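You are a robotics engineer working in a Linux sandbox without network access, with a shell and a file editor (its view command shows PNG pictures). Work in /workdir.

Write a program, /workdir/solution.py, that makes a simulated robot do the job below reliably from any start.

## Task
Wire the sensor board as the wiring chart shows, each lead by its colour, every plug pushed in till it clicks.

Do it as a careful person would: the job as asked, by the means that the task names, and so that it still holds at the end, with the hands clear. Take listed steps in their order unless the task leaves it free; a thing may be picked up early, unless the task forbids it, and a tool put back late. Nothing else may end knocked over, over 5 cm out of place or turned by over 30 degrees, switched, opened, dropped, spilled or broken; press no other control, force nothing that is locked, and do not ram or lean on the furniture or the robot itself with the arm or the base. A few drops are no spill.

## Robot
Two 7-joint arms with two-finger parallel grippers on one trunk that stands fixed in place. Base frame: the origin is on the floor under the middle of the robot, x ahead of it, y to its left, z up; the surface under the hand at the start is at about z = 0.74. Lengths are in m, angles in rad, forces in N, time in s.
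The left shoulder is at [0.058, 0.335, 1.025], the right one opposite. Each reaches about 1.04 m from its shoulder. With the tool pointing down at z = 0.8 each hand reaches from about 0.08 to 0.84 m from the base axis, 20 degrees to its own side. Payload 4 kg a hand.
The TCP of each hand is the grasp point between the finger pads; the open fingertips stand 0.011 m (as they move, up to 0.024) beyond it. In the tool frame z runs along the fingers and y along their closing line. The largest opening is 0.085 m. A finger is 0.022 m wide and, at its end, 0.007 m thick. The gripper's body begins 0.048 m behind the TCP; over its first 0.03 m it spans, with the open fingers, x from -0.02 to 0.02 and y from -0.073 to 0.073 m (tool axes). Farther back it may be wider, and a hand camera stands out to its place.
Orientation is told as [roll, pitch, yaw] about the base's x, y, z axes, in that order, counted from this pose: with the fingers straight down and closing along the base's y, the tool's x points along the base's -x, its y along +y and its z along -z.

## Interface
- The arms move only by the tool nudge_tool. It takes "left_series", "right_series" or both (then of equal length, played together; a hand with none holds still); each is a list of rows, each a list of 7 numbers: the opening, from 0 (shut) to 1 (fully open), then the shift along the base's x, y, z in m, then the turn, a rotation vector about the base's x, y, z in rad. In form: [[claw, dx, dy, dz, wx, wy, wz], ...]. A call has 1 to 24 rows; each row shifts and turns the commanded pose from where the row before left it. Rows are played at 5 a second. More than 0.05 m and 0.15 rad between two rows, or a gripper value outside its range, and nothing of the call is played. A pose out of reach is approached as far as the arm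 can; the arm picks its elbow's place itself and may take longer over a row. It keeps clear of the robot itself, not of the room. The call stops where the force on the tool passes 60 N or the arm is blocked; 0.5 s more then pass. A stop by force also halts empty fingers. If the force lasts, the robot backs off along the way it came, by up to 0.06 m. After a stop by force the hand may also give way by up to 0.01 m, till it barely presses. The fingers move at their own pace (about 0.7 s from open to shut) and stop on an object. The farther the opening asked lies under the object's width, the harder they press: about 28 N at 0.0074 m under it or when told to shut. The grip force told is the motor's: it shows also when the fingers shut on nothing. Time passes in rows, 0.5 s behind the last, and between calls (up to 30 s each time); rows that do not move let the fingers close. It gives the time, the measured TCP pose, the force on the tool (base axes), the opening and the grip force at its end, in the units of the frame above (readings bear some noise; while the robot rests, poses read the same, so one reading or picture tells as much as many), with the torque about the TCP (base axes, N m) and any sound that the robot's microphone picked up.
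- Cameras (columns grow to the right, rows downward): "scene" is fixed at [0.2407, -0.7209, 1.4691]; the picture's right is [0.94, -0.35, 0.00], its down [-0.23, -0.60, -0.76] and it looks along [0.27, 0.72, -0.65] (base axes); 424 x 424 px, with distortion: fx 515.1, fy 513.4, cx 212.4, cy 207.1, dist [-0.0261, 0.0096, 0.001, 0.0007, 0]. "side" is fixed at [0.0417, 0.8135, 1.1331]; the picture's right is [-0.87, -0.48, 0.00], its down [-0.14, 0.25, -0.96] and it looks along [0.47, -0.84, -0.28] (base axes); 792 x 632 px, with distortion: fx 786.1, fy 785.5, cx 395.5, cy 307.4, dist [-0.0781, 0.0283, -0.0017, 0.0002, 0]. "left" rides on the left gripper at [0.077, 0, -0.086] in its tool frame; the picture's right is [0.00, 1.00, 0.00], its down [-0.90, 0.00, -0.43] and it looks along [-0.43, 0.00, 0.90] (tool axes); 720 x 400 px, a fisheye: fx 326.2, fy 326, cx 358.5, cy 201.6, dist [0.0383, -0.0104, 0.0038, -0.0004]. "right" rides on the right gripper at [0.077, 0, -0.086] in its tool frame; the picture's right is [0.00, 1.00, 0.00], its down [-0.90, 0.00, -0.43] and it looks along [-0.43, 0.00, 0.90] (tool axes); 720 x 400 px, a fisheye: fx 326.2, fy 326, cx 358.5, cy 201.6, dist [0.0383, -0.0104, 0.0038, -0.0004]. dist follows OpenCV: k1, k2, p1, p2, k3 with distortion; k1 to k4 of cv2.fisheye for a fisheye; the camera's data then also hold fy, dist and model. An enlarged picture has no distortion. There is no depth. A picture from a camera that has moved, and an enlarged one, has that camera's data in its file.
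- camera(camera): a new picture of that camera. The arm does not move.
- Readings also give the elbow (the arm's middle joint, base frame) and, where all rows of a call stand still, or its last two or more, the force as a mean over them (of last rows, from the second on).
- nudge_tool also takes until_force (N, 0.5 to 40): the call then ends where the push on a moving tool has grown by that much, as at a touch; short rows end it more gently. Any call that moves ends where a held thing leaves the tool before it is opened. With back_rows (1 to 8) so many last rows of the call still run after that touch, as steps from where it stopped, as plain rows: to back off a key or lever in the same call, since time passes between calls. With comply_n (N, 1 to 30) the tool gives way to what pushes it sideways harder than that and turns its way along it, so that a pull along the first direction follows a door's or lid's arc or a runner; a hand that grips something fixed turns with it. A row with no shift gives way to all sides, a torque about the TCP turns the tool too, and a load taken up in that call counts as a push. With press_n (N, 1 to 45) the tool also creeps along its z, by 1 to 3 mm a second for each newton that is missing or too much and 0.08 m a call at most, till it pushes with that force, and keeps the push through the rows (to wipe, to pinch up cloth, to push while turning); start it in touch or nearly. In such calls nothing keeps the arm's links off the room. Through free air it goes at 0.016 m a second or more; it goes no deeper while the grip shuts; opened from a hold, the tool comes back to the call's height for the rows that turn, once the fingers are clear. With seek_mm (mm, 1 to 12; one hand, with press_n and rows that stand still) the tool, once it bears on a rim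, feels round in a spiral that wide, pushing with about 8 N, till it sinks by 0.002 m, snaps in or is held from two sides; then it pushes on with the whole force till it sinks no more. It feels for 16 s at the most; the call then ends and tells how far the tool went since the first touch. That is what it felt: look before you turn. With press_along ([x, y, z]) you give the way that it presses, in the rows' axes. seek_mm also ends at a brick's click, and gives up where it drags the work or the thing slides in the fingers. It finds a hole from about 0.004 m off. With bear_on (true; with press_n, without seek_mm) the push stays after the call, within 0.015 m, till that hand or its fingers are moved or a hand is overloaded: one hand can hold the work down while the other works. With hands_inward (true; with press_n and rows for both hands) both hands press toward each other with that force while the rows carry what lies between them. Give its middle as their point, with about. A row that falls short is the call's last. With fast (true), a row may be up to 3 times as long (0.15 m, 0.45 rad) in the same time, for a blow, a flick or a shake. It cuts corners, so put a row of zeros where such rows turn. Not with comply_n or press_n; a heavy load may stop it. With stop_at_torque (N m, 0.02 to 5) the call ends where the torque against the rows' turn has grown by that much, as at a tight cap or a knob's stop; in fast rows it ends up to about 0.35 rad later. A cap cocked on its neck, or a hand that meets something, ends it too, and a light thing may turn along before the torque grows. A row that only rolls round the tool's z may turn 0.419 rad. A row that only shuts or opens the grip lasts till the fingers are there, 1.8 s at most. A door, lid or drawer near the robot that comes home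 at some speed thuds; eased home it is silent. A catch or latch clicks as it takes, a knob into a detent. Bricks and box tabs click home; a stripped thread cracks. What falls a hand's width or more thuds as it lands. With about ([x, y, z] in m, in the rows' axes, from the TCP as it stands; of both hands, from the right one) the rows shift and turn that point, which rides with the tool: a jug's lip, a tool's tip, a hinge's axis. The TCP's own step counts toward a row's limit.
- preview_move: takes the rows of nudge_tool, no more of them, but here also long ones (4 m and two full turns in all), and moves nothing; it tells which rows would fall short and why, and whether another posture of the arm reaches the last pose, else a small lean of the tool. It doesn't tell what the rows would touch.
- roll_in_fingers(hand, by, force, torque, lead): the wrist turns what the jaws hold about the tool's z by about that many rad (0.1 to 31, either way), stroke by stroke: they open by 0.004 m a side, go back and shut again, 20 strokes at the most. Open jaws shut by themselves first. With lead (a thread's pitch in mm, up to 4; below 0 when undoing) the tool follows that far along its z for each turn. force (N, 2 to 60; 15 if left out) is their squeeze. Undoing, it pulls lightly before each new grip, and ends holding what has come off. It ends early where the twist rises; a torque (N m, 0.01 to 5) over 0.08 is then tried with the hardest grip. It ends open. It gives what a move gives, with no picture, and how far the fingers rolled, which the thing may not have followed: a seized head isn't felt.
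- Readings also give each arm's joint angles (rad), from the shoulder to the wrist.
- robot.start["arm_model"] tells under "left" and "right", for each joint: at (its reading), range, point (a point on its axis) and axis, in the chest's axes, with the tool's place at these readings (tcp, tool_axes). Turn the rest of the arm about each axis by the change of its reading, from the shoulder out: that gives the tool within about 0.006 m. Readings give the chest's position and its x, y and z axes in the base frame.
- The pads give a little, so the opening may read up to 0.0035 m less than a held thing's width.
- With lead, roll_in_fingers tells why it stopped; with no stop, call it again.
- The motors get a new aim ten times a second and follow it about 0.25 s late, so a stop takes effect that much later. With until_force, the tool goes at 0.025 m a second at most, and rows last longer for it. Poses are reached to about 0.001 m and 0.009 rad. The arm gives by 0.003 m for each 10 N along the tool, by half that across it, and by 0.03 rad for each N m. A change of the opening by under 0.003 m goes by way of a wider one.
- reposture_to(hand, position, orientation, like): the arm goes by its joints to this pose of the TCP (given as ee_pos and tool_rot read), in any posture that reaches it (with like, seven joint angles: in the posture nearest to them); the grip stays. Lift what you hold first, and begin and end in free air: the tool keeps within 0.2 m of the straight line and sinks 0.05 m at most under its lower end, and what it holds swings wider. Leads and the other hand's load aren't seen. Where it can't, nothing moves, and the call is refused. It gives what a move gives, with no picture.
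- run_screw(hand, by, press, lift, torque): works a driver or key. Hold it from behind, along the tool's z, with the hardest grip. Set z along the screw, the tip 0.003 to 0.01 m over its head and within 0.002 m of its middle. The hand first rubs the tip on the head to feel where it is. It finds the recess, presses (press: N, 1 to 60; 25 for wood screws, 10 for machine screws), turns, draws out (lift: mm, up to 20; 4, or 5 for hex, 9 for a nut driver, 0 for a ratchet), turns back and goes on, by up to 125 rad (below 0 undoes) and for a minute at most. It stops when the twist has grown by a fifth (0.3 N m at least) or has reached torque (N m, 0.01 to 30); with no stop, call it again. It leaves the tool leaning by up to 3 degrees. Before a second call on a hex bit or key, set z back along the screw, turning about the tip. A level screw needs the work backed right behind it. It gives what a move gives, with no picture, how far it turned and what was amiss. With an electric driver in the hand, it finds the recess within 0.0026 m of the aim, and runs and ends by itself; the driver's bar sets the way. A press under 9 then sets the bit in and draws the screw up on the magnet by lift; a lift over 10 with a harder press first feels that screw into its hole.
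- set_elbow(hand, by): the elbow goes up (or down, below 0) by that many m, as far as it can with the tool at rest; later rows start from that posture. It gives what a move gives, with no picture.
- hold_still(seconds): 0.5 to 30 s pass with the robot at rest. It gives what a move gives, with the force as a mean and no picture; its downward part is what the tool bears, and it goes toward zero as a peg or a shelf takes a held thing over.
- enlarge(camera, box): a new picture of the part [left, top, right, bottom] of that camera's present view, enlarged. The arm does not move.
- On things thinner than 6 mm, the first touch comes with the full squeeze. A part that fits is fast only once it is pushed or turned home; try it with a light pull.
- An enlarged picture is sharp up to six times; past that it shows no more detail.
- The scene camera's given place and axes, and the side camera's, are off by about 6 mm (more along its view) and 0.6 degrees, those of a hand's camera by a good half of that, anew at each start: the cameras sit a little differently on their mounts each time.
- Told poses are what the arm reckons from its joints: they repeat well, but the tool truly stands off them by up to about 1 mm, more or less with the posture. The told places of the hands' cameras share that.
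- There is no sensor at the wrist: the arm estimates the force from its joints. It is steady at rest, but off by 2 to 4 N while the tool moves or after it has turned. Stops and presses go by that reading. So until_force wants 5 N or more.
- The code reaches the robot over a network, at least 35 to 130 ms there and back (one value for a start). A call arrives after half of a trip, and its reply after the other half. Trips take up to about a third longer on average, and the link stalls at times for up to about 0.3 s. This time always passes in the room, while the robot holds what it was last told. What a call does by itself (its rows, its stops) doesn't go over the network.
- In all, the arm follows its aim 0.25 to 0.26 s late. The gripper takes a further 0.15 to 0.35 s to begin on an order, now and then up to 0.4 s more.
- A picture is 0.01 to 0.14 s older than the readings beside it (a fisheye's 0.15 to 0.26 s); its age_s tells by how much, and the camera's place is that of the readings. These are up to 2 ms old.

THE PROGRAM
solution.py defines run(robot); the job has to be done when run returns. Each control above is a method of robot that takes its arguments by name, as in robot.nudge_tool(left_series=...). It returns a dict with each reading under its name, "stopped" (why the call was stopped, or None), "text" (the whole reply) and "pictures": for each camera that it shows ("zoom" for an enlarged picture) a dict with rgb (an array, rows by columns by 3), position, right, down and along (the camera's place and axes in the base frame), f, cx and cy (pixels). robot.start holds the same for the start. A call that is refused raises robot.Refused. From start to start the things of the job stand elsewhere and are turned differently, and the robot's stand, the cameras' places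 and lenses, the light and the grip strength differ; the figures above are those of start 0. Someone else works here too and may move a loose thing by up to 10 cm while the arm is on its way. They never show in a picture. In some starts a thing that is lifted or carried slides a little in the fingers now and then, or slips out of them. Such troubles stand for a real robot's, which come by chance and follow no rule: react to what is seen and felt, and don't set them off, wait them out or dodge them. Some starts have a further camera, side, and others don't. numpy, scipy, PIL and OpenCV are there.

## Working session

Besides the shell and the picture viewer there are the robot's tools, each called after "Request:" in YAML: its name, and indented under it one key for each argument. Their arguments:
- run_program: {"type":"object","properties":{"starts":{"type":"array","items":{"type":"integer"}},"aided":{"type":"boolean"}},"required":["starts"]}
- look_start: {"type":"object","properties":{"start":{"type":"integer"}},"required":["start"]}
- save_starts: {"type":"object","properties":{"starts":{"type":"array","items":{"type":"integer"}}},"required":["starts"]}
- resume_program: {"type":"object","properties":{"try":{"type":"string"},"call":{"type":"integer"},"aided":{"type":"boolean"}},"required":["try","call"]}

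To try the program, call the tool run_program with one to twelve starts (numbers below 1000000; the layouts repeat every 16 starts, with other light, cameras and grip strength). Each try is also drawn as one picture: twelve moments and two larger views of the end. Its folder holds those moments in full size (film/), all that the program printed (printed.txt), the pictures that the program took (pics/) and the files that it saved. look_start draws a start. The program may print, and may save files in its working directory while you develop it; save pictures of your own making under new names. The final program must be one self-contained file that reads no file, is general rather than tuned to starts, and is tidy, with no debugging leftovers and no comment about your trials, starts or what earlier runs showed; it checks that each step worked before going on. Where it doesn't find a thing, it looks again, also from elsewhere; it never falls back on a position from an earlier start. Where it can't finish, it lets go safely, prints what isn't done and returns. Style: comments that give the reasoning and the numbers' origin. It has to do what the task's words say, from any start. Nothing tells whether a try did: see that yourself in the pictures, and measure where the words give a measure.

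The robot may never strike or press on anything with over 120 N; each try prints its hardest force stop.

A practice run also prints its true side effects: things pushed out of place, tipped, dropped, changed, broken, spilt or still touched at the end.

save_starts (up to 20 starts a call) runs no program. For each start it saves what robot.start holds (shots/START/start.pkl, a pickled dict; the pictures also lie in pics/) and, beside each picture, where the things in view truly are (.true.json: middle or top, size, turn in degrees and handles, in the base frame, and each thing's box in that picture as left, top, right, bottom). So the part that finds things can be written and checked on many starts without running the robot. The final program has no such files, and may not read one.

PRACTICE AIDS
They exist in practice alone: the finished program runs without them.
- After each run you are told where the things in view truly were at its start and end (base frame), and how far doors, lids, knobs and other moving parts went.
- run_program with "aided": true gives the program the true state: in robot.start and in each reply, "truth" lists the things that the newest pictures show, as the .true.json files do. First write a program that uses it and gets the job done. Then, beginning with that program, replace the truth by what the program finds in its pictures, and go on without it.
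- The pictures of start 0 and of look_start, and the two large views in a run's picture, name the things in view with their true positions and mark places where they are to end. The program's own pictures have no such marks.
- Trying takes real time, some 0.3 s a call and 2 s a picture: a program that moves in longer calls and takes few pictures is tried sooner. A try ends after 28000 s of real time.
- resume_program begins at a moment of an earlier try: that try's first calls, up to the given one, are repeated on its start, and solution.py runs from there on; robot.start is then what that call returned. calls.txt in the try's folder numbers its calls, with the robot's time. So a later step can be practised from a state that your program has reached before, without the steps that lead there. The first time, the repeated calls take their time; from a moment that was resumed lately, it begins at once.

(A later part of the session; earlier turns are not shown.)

```bash
cd /workdir && ls && wc -l src/* dev/* && cat src/a_head.py src/b_view.py
```

```text
__pycache__
dev
old
pics
runs
shots
solution.py
src
start0
tmp
  108 src/a_head.py
  135 src/b_view.py
  207 src/c_board.py
  164 src/d_plug.py
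  153 src/e_table.py
  180 src/f_arms.py
  103 src/g_grip.py
  108 src/h_survey.py
  396 src/i_job.py
    7 dev/build.sh
   75 dev/hook.py
   18 dev/kin.py
   45 dev/lib.py
   15 dev/m.py
   12 dev/mont.py
   29 dev/off.py
   11 dev/pics.py
   14 dev/tr.py
   12 dev/truth.py
 1792 total
"""Wire the sensor board as its chart shows.

The program calibrates both hand cameras on the robot's own finger pads, finds
the sockets, reads the chart and the device labels, and then plugs in one lead
after the other. Each plug is gripped from above, measured in the fingers, set
before its socket and pushed in until it clicks. Lengths are in m, angles in
rad, forces in N; all places are in the base frame unless a comment says else.
"""
from collections import Counter, namedtuple
from functools import partial

import cv2
import numpy as np
from scipy import ndimage
from scipy.optimize import least_squares, linear_sum_assignment, minimize
from scipy.sparse.csgraph import dijkstra
from scipy.spatial.transform import Rotation

HANDS = ("left", "right")
SIDE = {"left": 1.0, "right": -1.0}
UP = np.array([0.0, 0.0, 1.0])

# The robot, from its description.
TABLE_Z = 0.74
MAX_OPENING = 0.085
TOOL_DOWN = np.diag([-1.0, 1.0, -1.0])
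CAMERA_IN_TOOL = np.array([0.077, 0.0, -0.086])
FINGER_HALF_WIDTH = 0.011
FINGER_THICKNESS = 0.007

# The parts, measured in enlarged pictures. A plug, counted from its tip: black
# nose to 11 mm, steel collar to 22 mm, then the coloured body and its boot.
PLUG_RADIUS = 0.0075
CABLE_RADIUS = 0.0022
PLUG_PROFILE = ((0.022, 0.0072), (0.043, 0.0072), (0.046, 0.0042), (0.055, 0.0032))
PLUG_LENGTH = PLUG_PROFILE[-1][0]
BODY_AT = 0.033
LYING_Z = TABLE_Z + PLUG_RADIUS
CABLE_Z = TABLE_Z + CABLE_RADIUS
# The shortest cable, boot to boot. It holds its plug out for about 70 mm.
CABLE_LENGTH = 0.54
STIFF_LENGTH = PLUG_LENGTH + 0.07
# All sockets lie in one upright plane, 50 mm over the table.
SOCKET_Z = TABLE_Z + 0.05
SEATED_DEPTH = 0.014
PORT_PITCH = 0.034
PORT_COUNT = 6
BLOCK_HUE = 47.0
# The chart stands roughly this far behind the block and this high.
CHART_BEHIND = 0.2
CHART_Z = TABLE_Z + 0.16

Lead = namedtuple("Lead", "name hue sockets")
Plug = namedtuple("Plug", "tip axis score")
# A place to take hold of a lead; axis and slack lead along it to the plug's tip.
Handle = namedtuple("Handle", "point axis radius slack")


class Setback(Exception):
    """A step did not work; the job can go on after a new look."""


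class GiveUp(Exception):
    """The job cannot go on."""


def unit(v):
    v = np.asarray(v, float)
    return v / np.linalg.norm(v, axis=-1, keepdims=True)


def heading(yaw, pitch=0.0):
    return np.array([np.cos(yaw) * np.cos(pitch), np.sin(yaw) * np.cos(pitch), np.sin(pitch)])


def yaw_of(v):
    return float(np.arctan2(v[1], v[0]))


def excess(value):
    return np.maximum(value, 0.0)


def wrap(angle):
    return (angle + np.pi) % (2 * np.pi) - np.pi


def frame(axis):
    """Rows: the axis, the level direction to its left, and the one above it."""
    left = unit(np.cross(UP, axis))
    return np.array([axis, left, np.cross(axis, left)])


def grid(*ranges):
    return np.stack(np.meshgrid(*ranges, indexing="ij"), -1).reshape(-1, len(ranges))


def disc(diameter):
    return cv2.getStructuringElement(cv2.MORPH_ELLIPSE, (diameter | 1, diameter | 1))


def blobs(mask, least_area):
    """The (column, row) pixels of each connected patch, the largest first."""
    count, labels, stats, _ = cv2.connectedComponentsWithStats(mask.astype(np.uint8))
    large = [i for i in range(1, count) if stats[i, cv2.CC_STAT_AREA] >= least_area]
    large.sort(key=lambda i: -stats[i, cv2.CC_STAT_AREA])
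    return [np.argwhere(labels == i)[:, ::-1].astype(float) for i in large]


# ---------------------------------------------------------------- pictures

class View:
    """A hand camera's picture, white-balanced so that the table reads about 1."""

    def __init__(self, picture, grey, shift=(0.0, 0.0, 0.0)):
        self.picture = picture
        self.origin = np.asarray(picture["position"], float) + shift
        self.axes = np.array([picture[k] for k in ("right", "down", "along")], float)
        self.focal = np.array([picture["f"], picture.get("fy", picture["f"])])
        self.centre = np.array([picture["cx"], picture["cy"]])
        self.fisheye = picture.get("model") == "fisheye"
        rgb = cv2.GaussianBlur(picture["rgb"].astype(np.float32), (0, 0), 0.6)
        rgb /= np.asarray(grey, np.float32)
        self.light = rgb.mean(2)
        self.value = rgb.max(2)
        self.hue = cv2.cvtColor(rgb, cv2.COLOR_RGB2HSV)[..., 0]
        # The added 0.1 keeps the grain of dark pixels from passing for colour.
        self.saturation = (self.value - rgb.min(2)) / (self.value + 0.1)
        self.masks = {}

    def _stretch(self, angle):
        return 1 + sum(k * angle ** (2 * i + 2) for i, k in enumerate(self.picture["dist"]))

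    def project(self, points):
        c = (np.asarray(points) - self.origin) @ self.axes.T
        if self.fisheye:
            r = np.maximum(np.hypot(c[..., 0], c[..., 1]), 1e-9)
            angle = np.arctan2(r, c[..., 2])
            scale = angle * self._stretch(np.minimum(angle, 1.5)) / r
        else:
            scale = 1 / np.maximum(c[..., 2], 1e-4)
        return c[..., :2] * scale[..., None] * self.focal + self.centre

    def rays(self, pixels):
        q = (np.asarray(pixels, float) - self.centre) / self.focal
        depth = np.ones(q.shape[:-1])
        if self.fisheye:
            r = np.maximum(np.linalg.norm(q, axis=-1), 1e-9)
            angle = r
            for _ in range(6):
                angle = r / self._stretch(angle)
            q, depth = q * (np.sin(angle) / r)[..., None], np.cos(angle)
        return unit(np.concatenate([q, depth[..., None]], -1)) @ self.axes

    def on_plane(self, pixels, point, normal):
        rays = self.rays(pixels)
        return self.origin + rays * ((point - self.origin) @ normal / (rays @ normal))[..., None]

    def shows(self, points):
        pixels = self.project(points)
        return np.all((pixels >= 0) & (pixels <= np.array(self.light.shape[::-1]) - 1), -1)

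    def sample(self, image, points, outside=0.0):
        return sample_pixels(image, self.project(points), outside)

    def tint(self, hue):
        """Saturation where the hue is this one. The nearest two hues of the
        leads, orange and yellow, lie 25 degrees apart; the gate shuts half way."""
        apart = np.abs((self.hue - hue + 180) % 360 - 180)
        return self.saturation * np.clip((14 - apart) / 4, 0, 1)

    def mask(self, hue):
        """0 to 1: greys stay under a saturation of 0.15, the leads reach 0.45 or more."""
        if hue not in self.masks:
            self.masks[hue] = np.clip((self.tint(hue) - 0.15) / 0.2, 0, 1)
        return self.masks[hue]


def sample_pixels(image, pixels, outside=0.0):
    return ndimage.map_coordinates(image, [pixels[..., 1], pixels[..., 0]], order=1, cval=outside)


def sheet(corner, across, down, width, height, step):
    """Points of a flat sheet, as rows by columns by 3, for a rectified picture."""
    columns = np.arange(0, width, step)[None, :, None] * across
    rows = np.arange(0, height, step)[:, None, None] * down
    return corner + columns + rows


def square(middle, half):
    """A level sheet round a point, at 1 mm a pixel."""
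    return sheet(middle - [half, half, 0], [1, 0, 0], [0, 1, 0], 2 * half, 2 * half, 0.001)


def table_grey(picture):
    """The table fills the upper middle of the picture when the hand points down."""
    rgb = picture["rgb"]
    height, width = rgb.shape[:2]
    pixels = rgb[height // 20:height // 2, width // 6:-width // 6].reshape(-1, 3).astype(float)
    plain = (pixels.min(1) > 0.7 * pixels.max(1)) & (pixels.max(1) > 50)
    return np.median(pixels[plain] if plain.any() else pixels, 0)


def pad_edges(opening):
    """Edges of the open pads in the tool frame: points, their direction and the
    way to the brighter side. A pad is 22 by 37.5 mm and ends 11 mm beyond the
    TCP; its light back plate lies 1.5 to 6.9 mm behind the gripping face."""
    y = opening / 2
    edges = (((0.011, y + 0.0015, -0.0243), (0.011, y + 0.0015, 0.007), (0, 1, 0), 12),
             ((0.011, y + 0.0069, -0.0243), (0.011, y + 0.0069, -0.004), (0, -1, 0), 10),
             ((0.011, y + 0.0025, -0.0263), (0.011, y + 0.0059, -0.0263), (0, 0, 1), 5),
             ((-0.0105, y, -0.02), (-0.0105, y, 0.006), (-1, 0, 0), 10),
             ((-0.007, y, 0.011), (0.007, y, 0.011), (0, 0, 1), 8))
    one = np.array([(p, unit(np.subtract(b, a)), bright)
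                    for a, b, bright, count in edges for p in np.linspace(a, b, count)])
    return np.concatenate([one, one * [1, -1, 1]]).transpose(1, 0, 2)


def camera_offset(view, tcp, rot, opening):
    """How far the camera truly sits from its told place (tool frame), and the
    fit's quality, 0 to 1. The told place is off by several mm, which is more
    than a socket forgives; the pads in the picture show by how much."""
    points, along, bright = pad_edges(opening)
    base, ahead, aside = (view.project(tcp + p @ rot.T)
                          for p in (points, points + 1e-4 * along, points + 1e-4 * bright))
    normal = unit((ahead - base)[:, ::-1] * [-1, 1])
    normal *= np.sign(np.sum(normal * (aside - base), 1))[:, None]
    sharp = np.log(view.light + 0.06)

    def contrast(offset_mm, image):
        pixels = view.project(tcp + (points - offset_mm[..., None, :] / 1000) @ rot.T)
        step = sample_pixels(image, pixels + normal) - sample_pixels(image, pixels - normal)
        return np.tanh(step / 0.4).mean(-1)

    # The search spans four times the stated error; blurring widens its basin.
    coarse = grid(np.arange(-10, 11.0), np.arange(-10, 11.0), np.arange(-16, 17.0))
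    blurred = cv2.GaussianBlur(sharp, (0, 0), 1.7)
    best = coarse[np.argmax(contrast(coarse, blurred))]
    simplex = best + np.vstack([np.zeros(3), 0.6 * np.eye(3)])
    fit = minimize(lambda mm: -contrast(mm, sharp), best, method="Nelder-Mead",
                   options={"initial_simplex": simplex, "xatol": 0.02, "fatol": 1e-4})
    return fit.x / 1000, -fit.fun
```

```bash
cd /workdir && cat src/i_job.py
```

```text
# ---------------------------------------------------------------- the job

# Ten plugs need ten steps; the rest is for clearing the way and for setbacks.
MOST_STEPS = 60
# A plugged cable lies in a loop that reaches this far from the board.
LOOP_DEPTH = 0.27


class Job:
    """Looks over the table, does the most fitting step, and looks again. A step
    either plugs one plug in or shifts one to where it can be gripped."""

    def __init__(self, arms, survey):
        self.arms, self.board, self.leads, self.sockets = arms, survey.board, survey.leads, survey.sockets
        self.table = None
        self.plugged = set()
        self.holding = {}
        # Steps that failed, as (lead, place), and steps since a lead's last plug went in.
        self.balked = []
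        self.detours = Counter()

    def free_sockets(self, lead):
        return [name for name in lead.sockets if name not in self.plugged]

    def seated(self):
        return [self.sockets[name] for name in self.plugged]

    def anchor(self, lead):
        """Where the cable leaves the lead's seated plug, if it has one."""
        for name in self.plugged.intersection(lead.sockets):
            return self.sockets[name] - (PLUG_LENGTH - SEATED_DEPTH) * self.board.inward
        return None

    # ---- looking

    def look_over(self):
        """From 0.41 m over each half of the table a camera sees from its front edge to the rail."""
        arms, board, views = self.arms, self.board, []
        for hand in sorted(HANDS, key=lambda h: SIDE[h] * board.leftward(arms.pose(h)[0])):
            arms.flip(hand)
            place = board.point(0.32, 0.16 * SIDE[hand], TABLE_Z + 0.41)
            arms.move(hand, camera_pose(place, tool_rot(board.yaw)), opening=MAX_OPENING, settle=True)
            views.append(arms.look(hand))
        self.table = Table(views, board, self.leads)

    def check_seated(self):
        """Forget plugs that have come out again. One that the overview does not
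        show in its socket may only be hidden, so it gets a closer look."""
        for lead in self.leads:
            for name in self.plugged.intersection(lead.sockets):
                socket = self.sockets[name]
                if not any(shows_seated(view, self.board, lead, socket) for view in self.table.views):
                    left = self.board.leftward(socket)
                    hand = HANDS[int(socket[1] < 0)]
                    look_at_face(self.arms, hand, self.board, left)
                    if not shows_seated(self.arms.look(hand), self.board, lead, socket):
                        print(f"{lead.name}: has come out of {name}.")
                        self.plugged.remove(name)

    # ---- choosing; a cost of 1 is about the bother of one more step

    def lead_cost(self, lead):
        """A begun lead is finished first. Then comes the lead nearest the board,
        unless its loop would come to lie on other leads' plugs."""
        board, plugs = self.board, self.table.plugs
        if len(self.free_sockets(lead)) == 1:
            return self.detours[lead] - 3
        right, left = sorted(board.leftward(self.sockets[name]) for name in lead.sockets)
        covered = sum(excess(LOOP_DEPTH - board.front(plug.tip)) for each in self.leads if each is not lead
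                      for plug in plugs[each] if right - 0.04 < board.leftward(body_of(plug)) < left + 0.04)
        nearest = min((board.front(body_of(plug)) for plug in plugs[lead]), default=0.2)
        return self.detours[lead] + 30 * nearest + 9 * covered

    def twin_cost(self, plug, twin, name=None, lead=None):
        """A pull on one plug of a folded lead swings the other away from it. So
        the plug nearer the rail, or nearer the table's edge, is taken first."""
        board = self.board
        front, twin_front = board.front(body_of(plug)), board.front(body_of(twin))
        cost = 0.8 * (abs(front - 0.17) < abs(twin_front - 0.17))
        if name is not None:
            # The plug on the lead's left goes to the left socket, or the cable crosses itself.
            on_left = (plug.tip - twin.tip) @ frame(plug.axis)[1] > 0
            cost += 0.5 * (on_left != (name == max(lead.sockets, key=lambda s: board.leftward(self.sockets[s]))))
            # A seated plug would bar the hand's way to a twin that lies under it.
            cost += 0.7 * (twin_front < 0.09 and abs(board.leftward(body_of(twin)) - board.leftward(self.sockets[name])) < 0.05)
        return cost

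    def doubt(self, lead, point):
        return sum(each is lead and np.linalg.norm(place - point) < 0.015 for each, place in self.balked)

    def choices(self, lead):
        """(cost, step) for all that may be done for this lead. A step returns
        False if it proves out of reach before it begins."""
        free = self.free_sockets(lead)
        loose = self.table.plugs[lead][:len(free)]
        # Shifting grows dearer each time, so that a doubtful grip gets its close look in the end.
        shift_cost = 1.8 + 0.4 * self.detours[lead]
        if len(loose) < len(free):
            yield shift_cost + 1, partial(self.shift, lead, None)
        for plug in loose:
            twins = [p for p in loose if p is not plug]
            yield shift_cost + sum(self.twin_cost(plug, twin) for twin in twins), partial(self.shift, lead, plug)
            way = way_in(self.board, self.seated(), handle_on(plug, GRIPS_AT[0]))
            if way is None:
                continue
            poses, handle = way
            held = into_tool(plug_at(handle), poses[-1])
            crowded = min(self.table.clutter(lead, handle_on(plug, at)) for at in GRIPS_AT) > 1
            for name in free:
                cost = 2.5 * crowded + 2 * self.doubt(lead, body_of(plug))
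                cost += sum(self.twin_cost(plug, twin, name, lead) for twin in twins)
                for hand in HANDS:
                    roll = self.roll_for(hand, held, self.sockets[name])
                    home = holding_pose(held, self.sockets[name], self.board.yaw, roll)
                    effort = max(strain(hand, poses[0]), strain(hand, poses[-1])) + strain(hand, home) + 2 * abs(roll)
                    if effort < 4:
                        nearness = 0.1 * abs(self.sockets[name][1] - SIDE[hand] * SHOULDER[1])
                        yield cost + 0.5 * effort + nearness, partial(self.plug_in, hand, lead, plug, name)

    def roll_for(self, hand, held, socket):
        """The plug is round, so the hand may lean about it toward its own
        shoulder; this brings far sockets within comfortable reach."""
        for roll in np.arange(0, 0.41, 0.1) * -SIDE[hand]:
            if strain(hand, holding_pose(held, socket, self.board.yaw, roll)) < 0.5:
                break
        return roll

    # ---- taking hold

    def hover(self, hand, pose, handle):
        """From 55 mm over the grip the camera sees past the fingertips. Things may
        have been moved since the overview, so only this picture is trusted."""
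        self.arms.move(hand, raised(pose, 0.14), raised(pose, 0.055), opening=opening_for(handle), settle=True)
        return self.arms.zoom(hand, handle.point, 220)

    def clearest(self, lead, handles, view):
        """The first of the handles that has room for the fingers."""
        for handle in handles:
            if self.table.clutter(lead, handle, view) <= 1:
                return handle
        raise Setback(f"{lead.name} lies otherwise than it seemed, or has no room for the fingers")

    def descend(self, hand, pose, opening):
        arms = self.arms
        arms.move(hand, raised(pose, 0.022), opening=opening, step=0.015)
        stopped = arms.feel(hand, pose[0] - arms.pose(hand)[0], 12.0, 0.005)
        # Touching the table at the very end does no harm.
        if arms.pose(hand)[0][2] > pose[0][2] + (0.0015 if stopped else 0.0025):
            raise Setback("the fingers met something on their way down")

    def squeeze(self, hand, lead, handle):
        """Pads give up to 3.5 mm: a plug reads 14 to 15 mm, a cable 1 to 5."""
        self.arms.grip(hand, 0.0)
        width = self.arms.width(hand)
        if not -0.0035 < width - 2 * handle.radius < 0.0012:
            raise Setback(f"the fingers shut to {1000 * width:.1f} mm on {lead.name}")
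        self.holding[hand] = lead

    def let_go(self, hand):
        """Open by 3 mm a side, which keeps off the next port's plug, and draw back."""
        arms = self.arms
        if arms.opening[hand] < NARROW:
            arms.grip(hand, arms.width(hand) + 0.0065)
        self.holding.pop(hand, None)
        tcp, rot = arms.pose(hand)
        clear = tcp - 0.05 * rot[:, 2]
        arms.move(hand, (clear, rot), (clear - 0.02 * self.board.inward + 0.08 * UP, rot), step=0.025)

    # ---- plugging in

    def way_to_socket(self, hand, held, grip, socket):
        """From the grip to 60 mm before the socket and 15 mm over it, where the
        camera sees the socket beyond the plug's nose."""
        board, roll = self.board, self.roll_for(hand, held, socket)
        over = holding_pose(held, socket - 0.075 * board.inward + 0.045 * UP, board.yaw, roll)
        before = holding_pose(held, socket - 0.06 * board.inward + 0.015 * UP, board.yaw, roll)
        way = [raised(grip, 0.08)]
        # Turning swings the stiff cable out behind, so near the table's edge the turn waits.
        start, end = board.front(grip[0]), board.front(over[0])
        if start > 0.21:
            way.append((way[0][0] + (over[0] - way[0][0]) * (start - 0.19) / (start - end), grip[1]))
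        return way + [over, before]

    def plug_in(self, hand, lead, plug, name):
        arms, board, socket = self.arms, self.board, self.sockets[name]
        first = handle_on(plug, GRIPS_AT[0])
        poses, handle = way_in(board, self.seated(), first)
        held = into_tool(plug_at(handle), poses[-1])
        pushed = holding_pose(held, socket + 0.025 * board.inward, board.yaw, self.roll_for(hand, held, socket))
        arms.park(other(hand))
        if not arms.can_reach(hand, raised(poses[0], 0.14), *poses, *self.way_to_socket(hand, held, poses[-1], socket), pushed):
            return False
        self.balked.append((lead, body_of(plug)))
        view = self.hover(hand, poses[0], first)
        plug = fit_lying_plug(view, lead.hue, plug)
        way = way_in(board, self.seated(), self.clearest(lead, [handle_on(plug, at) for at in GRIPS_AT if plug], view))
        if way is None:
            raise Setback(f"a plug of {lead.name} lies too near the board")
        poses, handle = way
        self.descend(hand, poses[0], opening_for(handle) if len(poses) == 1 else NARROW)
        if len(poses) > 1:
            arms.grip(hand, CAGE)
            arms.move(hand, *poses[1:], step=0.008, turn=0.08)
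        self.squeeze(hand, lead, handle)
        self.insert(hand, lead, name, into_tool(plug_at(handle), arms.pose(hand)))
        self.plugged.add(name)
        self.balked = [entry for entry in self.balked if entry[0] is not lead]
        self.detours[lead] = -1
        print(f"{lead.name}: clicked into {name}.")
        self.let_go(hand)
        return True

    def insert(self, hand, lead, name, held):
        arms, board, socket = self.arms, self.board, self.sockets[name]
        arms.move(hand, *self.way_to_socket(hand, held, arms.pose(hand), socket), step=0.028, turn=0.12, settle=True)
        aim = socket
        # A socket forgives about 1.7 mm. The nose's height is what one camera tells
        # least well, so after two misses the aim goes higher, then lower.
        for higher in (0.0, 0.0, 0.0014, -0.0014):
            pose = arms.pose(hand)
            guess = out_of_tool(held, pose)
            view = arms.zoom(hand, guess.tip - 0.012 * board.inward, 150)
            # The plug may have slid or tipped in the fingers, or be gone.
            plug = fit_held_plug(view, lead.hue, guess)
            if arms.width(hand) < 0.011 or plug.score < 0.5:
                raise Setback(f"the plug of {lead.name} is not squarely in the fingers")
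            held = into_tool(plug, pose)
            # Seen in the same picture as the plug, the socket shares the camera's error.
            aim = next((point for point, _ in find_sockets(view, board, socket, 0.005, 0.005)), aim)
            roll = self.roll_for(hand, held, socket)

            def at(front, up=0.0):
                return holding_pose(held, aim - front * board.inward + (higher + up) * UP, board.yaw, roll)

            if clearance(board, [], at(-SEATED_DEPTH), CAGE) < 0.001:
                raise Setback(f"the plug of {lead.name} is held so that the hand would meet the board")
            arms.move(hand, at(0.02, 0.012), at(0.005), step=0.012)
            arms.heard("snap", "click")
            # The latch takes at about 13 N.
            arms.feel(hand, at(-2 * SEATED_DEPTH)[0] - arms.pose(hand)[0], 22.0)
            if arms.heard("snap", "click"):
                return
            arms.move(hand, at(0.02), at(0.06, 0.015), step=0.012, settle=True)
        raise Setback(f"the plug of {lead.name} did not click into {name}")

    # ---- shifting a plug that is covered, crowded, out of reach or over the edge

    def shift(self, lead, plug):
        arms, board, table = self.arms, self.board, self.table
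        handles, end = table.handles(lead, plug, self.anchor(lead))
        options = [(8 * handle.slack + self.doubt(lead, handle.point) * (plug is None or self.detours[lead] > 1)
                    + 0.3 * (facing < 0) + strain(hand, pinch(handle, facing)), handle, facing, hand)
                   for handle in handles for facing in (1, -1) for hand in HANDS]
        for _, handle, facing, hand in sorted(options, key=lambda option: option[0]):
            pose = pinch(handle, facing)
            if (strain(hand, pose) < 2 and table.clutter(lead, handle) <= 1
                    and clearance(board, self.seated(), pose, opening_for(handle)) > 0.006):
                arms.park(other(hand))
                if arms.can_reach(hand, raised(pose, 0.14), pose):
                    break
        else:
            return False
        self.balked.append((lead, handle.point))
        view = self.hover(hand, pose, handle)
        if handle.radius == PLUG_RADIUS:
            plug = fit_lying_plug(view, lead.hue, plug)
            near = [handle_on(plug, handle.slack)] if plug else []
        else:
            near = [handle._replace(point=point, axis=axis * np.sign(axis @ handle.axis))
                    for point, axis in zip(*cable_points(view, lead.hue, square(handle.point, 0.03)))
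                    if abs(axis @ handle.axis) > 0.85 and np.linalg.norm(point - handle.point) < 0.015]
            near.sort(key=lambda each: np.linalg.norm(each.point - handle.point))
        handle = self.clearest(lead, [h for h in near if clearance(board, self.seated(), pinch(h, facing), opening_for(h)) > 0.002], view)
        self.descend(hand, pinch(handle, facing), opening_for(handle))
        self.squeeze(hand, lead, handle)
        self.lay_down(hand, lead, handle, end, partial(pinch, facing=facing))
        print(f"{lead.name}: shifted by a hold {1000 * handle.slack:.0f} mm from its tip.")
        return True

    def resting_spots(self, lead, handle, end, lift):
        """Where to lay the handle so that its plug comes to lie in the open, best first."""
        board, steps = self.board, np.arange(-0.26, 0.27, 0.02)
        trailing = handle.slack > STIFF_LENGTH
        moves = grid(steps, steps, [0.0] if trailing else np.arange(-1.5, 1.6, 0.3))
        shifts, yaws = moves * [1, 1, 0], yaw_of(handle.axis) + moves[:, 2]
        spots, facing = handle.point + shifts, np.c_[np.cos(yaws), np.sin(yaws), 0 * yaws]
        cost = 4 * np.linalg.norm(shifts, axis=1) + 0.5 * np.abs(moves[:, 2])
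        if trailing:
            # On a long tail the plug only follows once the cable is taut, straight toward the hand.
            tails = (end - spots) * [1, 1, 0] + 1e-6
            axes = unit(tails)
            cost += 40 * excess(handle.slack + 0.05 - np.linalg.norm(tails, axis=1))
        else:
            # A cable that is pushed back springs forward again.
            axes = facing
            cost += 3 * excess(-shifts @ handle.axis)
        along = np.array([0.005, BODY_AT, PLUG_LENGTH])[:, None, None]
        plug = spots + (handle.slack - along) * axes
        room = self.table.room(np.vstack([plug, [spots]]))
        # The fingers want 30 mm round the plug, the hand 100 mm to the board.
        cost += 40 * excess(0.03 - room).sum(0) + 15 * (excess(0.1 - board.front(plug)) + excess(board.front(plug) - 0.26)).sum(0)
        able = [hand for hand in HANDS for name in self.free_sockets(lead)
                if strain_at(hand, self.sockets[name] + 0.32 * UP - 0.09 * board.inward, board.yaw) < 1] or HANDS
        wrists = plug[1] + 0.32 * UP - 0.06 * axes
        cost += np.min([strain_at(hand, wrists, np.arctan2(axes[:, 1], axes[:, 0])) for hand in able], 0)
        allowed = (board.front(spots) > 0.07) & (board.front(spots) < 0.29) & (np.abs(board.leftward(spots)) < 0.45)
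        anchor = self.anchor(lead)
        if anchor is not None:
            # A seated plug pops out at 12 N, so its cable keeps 50 mm of slack.
            reach = max(CABLE_LENGTH + PLUG_LENGTH - handle.slack - 0.05, np.linalg.norm(handle.point - anchor))
            allowed &= np.linalg.norm(spots + lift * UP - anchor, axis=1) < reach
        return [handle._replace(point=spots[i], axis=facing[i]) for i in np.argsort(cost) if allowed[i]]

    def lay_down(self, hand, lead, handle, end, pose_for):
        """Carry the handle to a good spot, high enough that its plug clears other leads."""
        arms = self.arms
        lift = min(0.045 + 0.5 * excess(handle.slack - PLUG_LENGTH), 0.16)
        up = raised(pose_for(handle), lift)
        way = [up, raised(pose_for(handle), 0.02)]
        for spot in self.resting_spots(lead, handle, end, lift)[:200]:
            pose = pose_for(spot)
            # The last part of a long tail is laid down on the move, so that it stays straight.
            over = up[0] + (raised(pose, lift)[0] - up[0]) * (0.6 if handle.slack > STIFF_LENGTH else 1.0), pose[1]
            if (strain(hand, pose) < 1.5 and clearance(self.board, self.seated(), pose, NARROW) > 0.01
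                    and abs(tool_angles(hand, pose[1])[0] - tool_angles(hand, up[1])[0]) < 2
                    and arms.can_reach(hand, up, over, pose)):
                way = [up, over, raised(pose, 0.02)]
                break
        arms.move(hand, *way, step=0.018, turn=0.1)
        arms.feel(hand, -0.018 * UP, 10.0)
        self.let_go(hand)

    def recover(self):
        """After a setback: lay down what is still held, and lift the hands clear."""
        arms, board = self.arms, self.board
        for hand in HANDS:
            tcp, rot = arms.pose(hand)
            lead = self.holding.pop(hand, None)
            if lead is not None and arms.width(hand) > 0.001 and tcp[2] > TABLE_Z + 0.04:
                tcp = tcp - excess(0.12 - board.front(tcp)) * board.inward
                arms.move(hand, (tcp, rot), step=0.015)
                handle = Handle(np.r_[tcp[:2], LYING_Z], heading(tool_angles(hand, rot)[0]), PLUG_RADIUS, GRIPS_AT[0])
                self.lay_down(hand, lead, handle, None, plug_grip)
            elif tcp[2] < TABLE_Z + 0.2:
                self.let_go(hand)

    # ---- the whole

    def step(self):
        """One look and one step; False once every plug is seen in its socket."""
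        self.look_over()
        surplus = any(len(self.table.plugs[lead]) > len(self.free_sockets(lead)) for lead in self.leads)
        if self.arms.heard("pop") or surplus or len(self.plugged) == len(self.sockets):
            self.check_seated()
        todo = [lead for lead in self.leads if self.free_sockets(lead)]
        choices = [(self.lead_cost(lead) + cost, lead, step) for lead in todo for cost, step in self.choices(lead)]
        for _, lead, step in sorted(choices, key=lambda choice: choice[0]):
            try:
                if not step():
                    continue
            except Setback as setback:
                print(f"Setback: {setback}.")
                self.recover()
            self.detours[lead] += 1
            return True
        if todo:
            raise GiveUp("no loose plug or cable is within reach")
        return False

    def wire(self):
        for _ in range(MOST_STEPS):
            try:
                if not self.step():
                    return
            except Setback as setback:
                print(f"Setback: {setback}.")
                self.recover()


def run(robot):
    arms = Arms(robot)
    survey = Survey(arms)
    try:
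        survey.make()
    except (GiveUp, Setback, robot.Refused) as trouble:
        print(f"Nothing is wired: {trouble}.")
        return
    job = Job(arms, survey)
    try:
        job.wire()
    except (GiveUp, Setback, robot.Refused) as trouble:
        print(f"Stopped: {trouble}.")
    missing = [name for name in job.sockets if name not in job.plugged]
    print("Not plugged: " + ", ".join(missing) if missing else "All leads are plugged in.")
```

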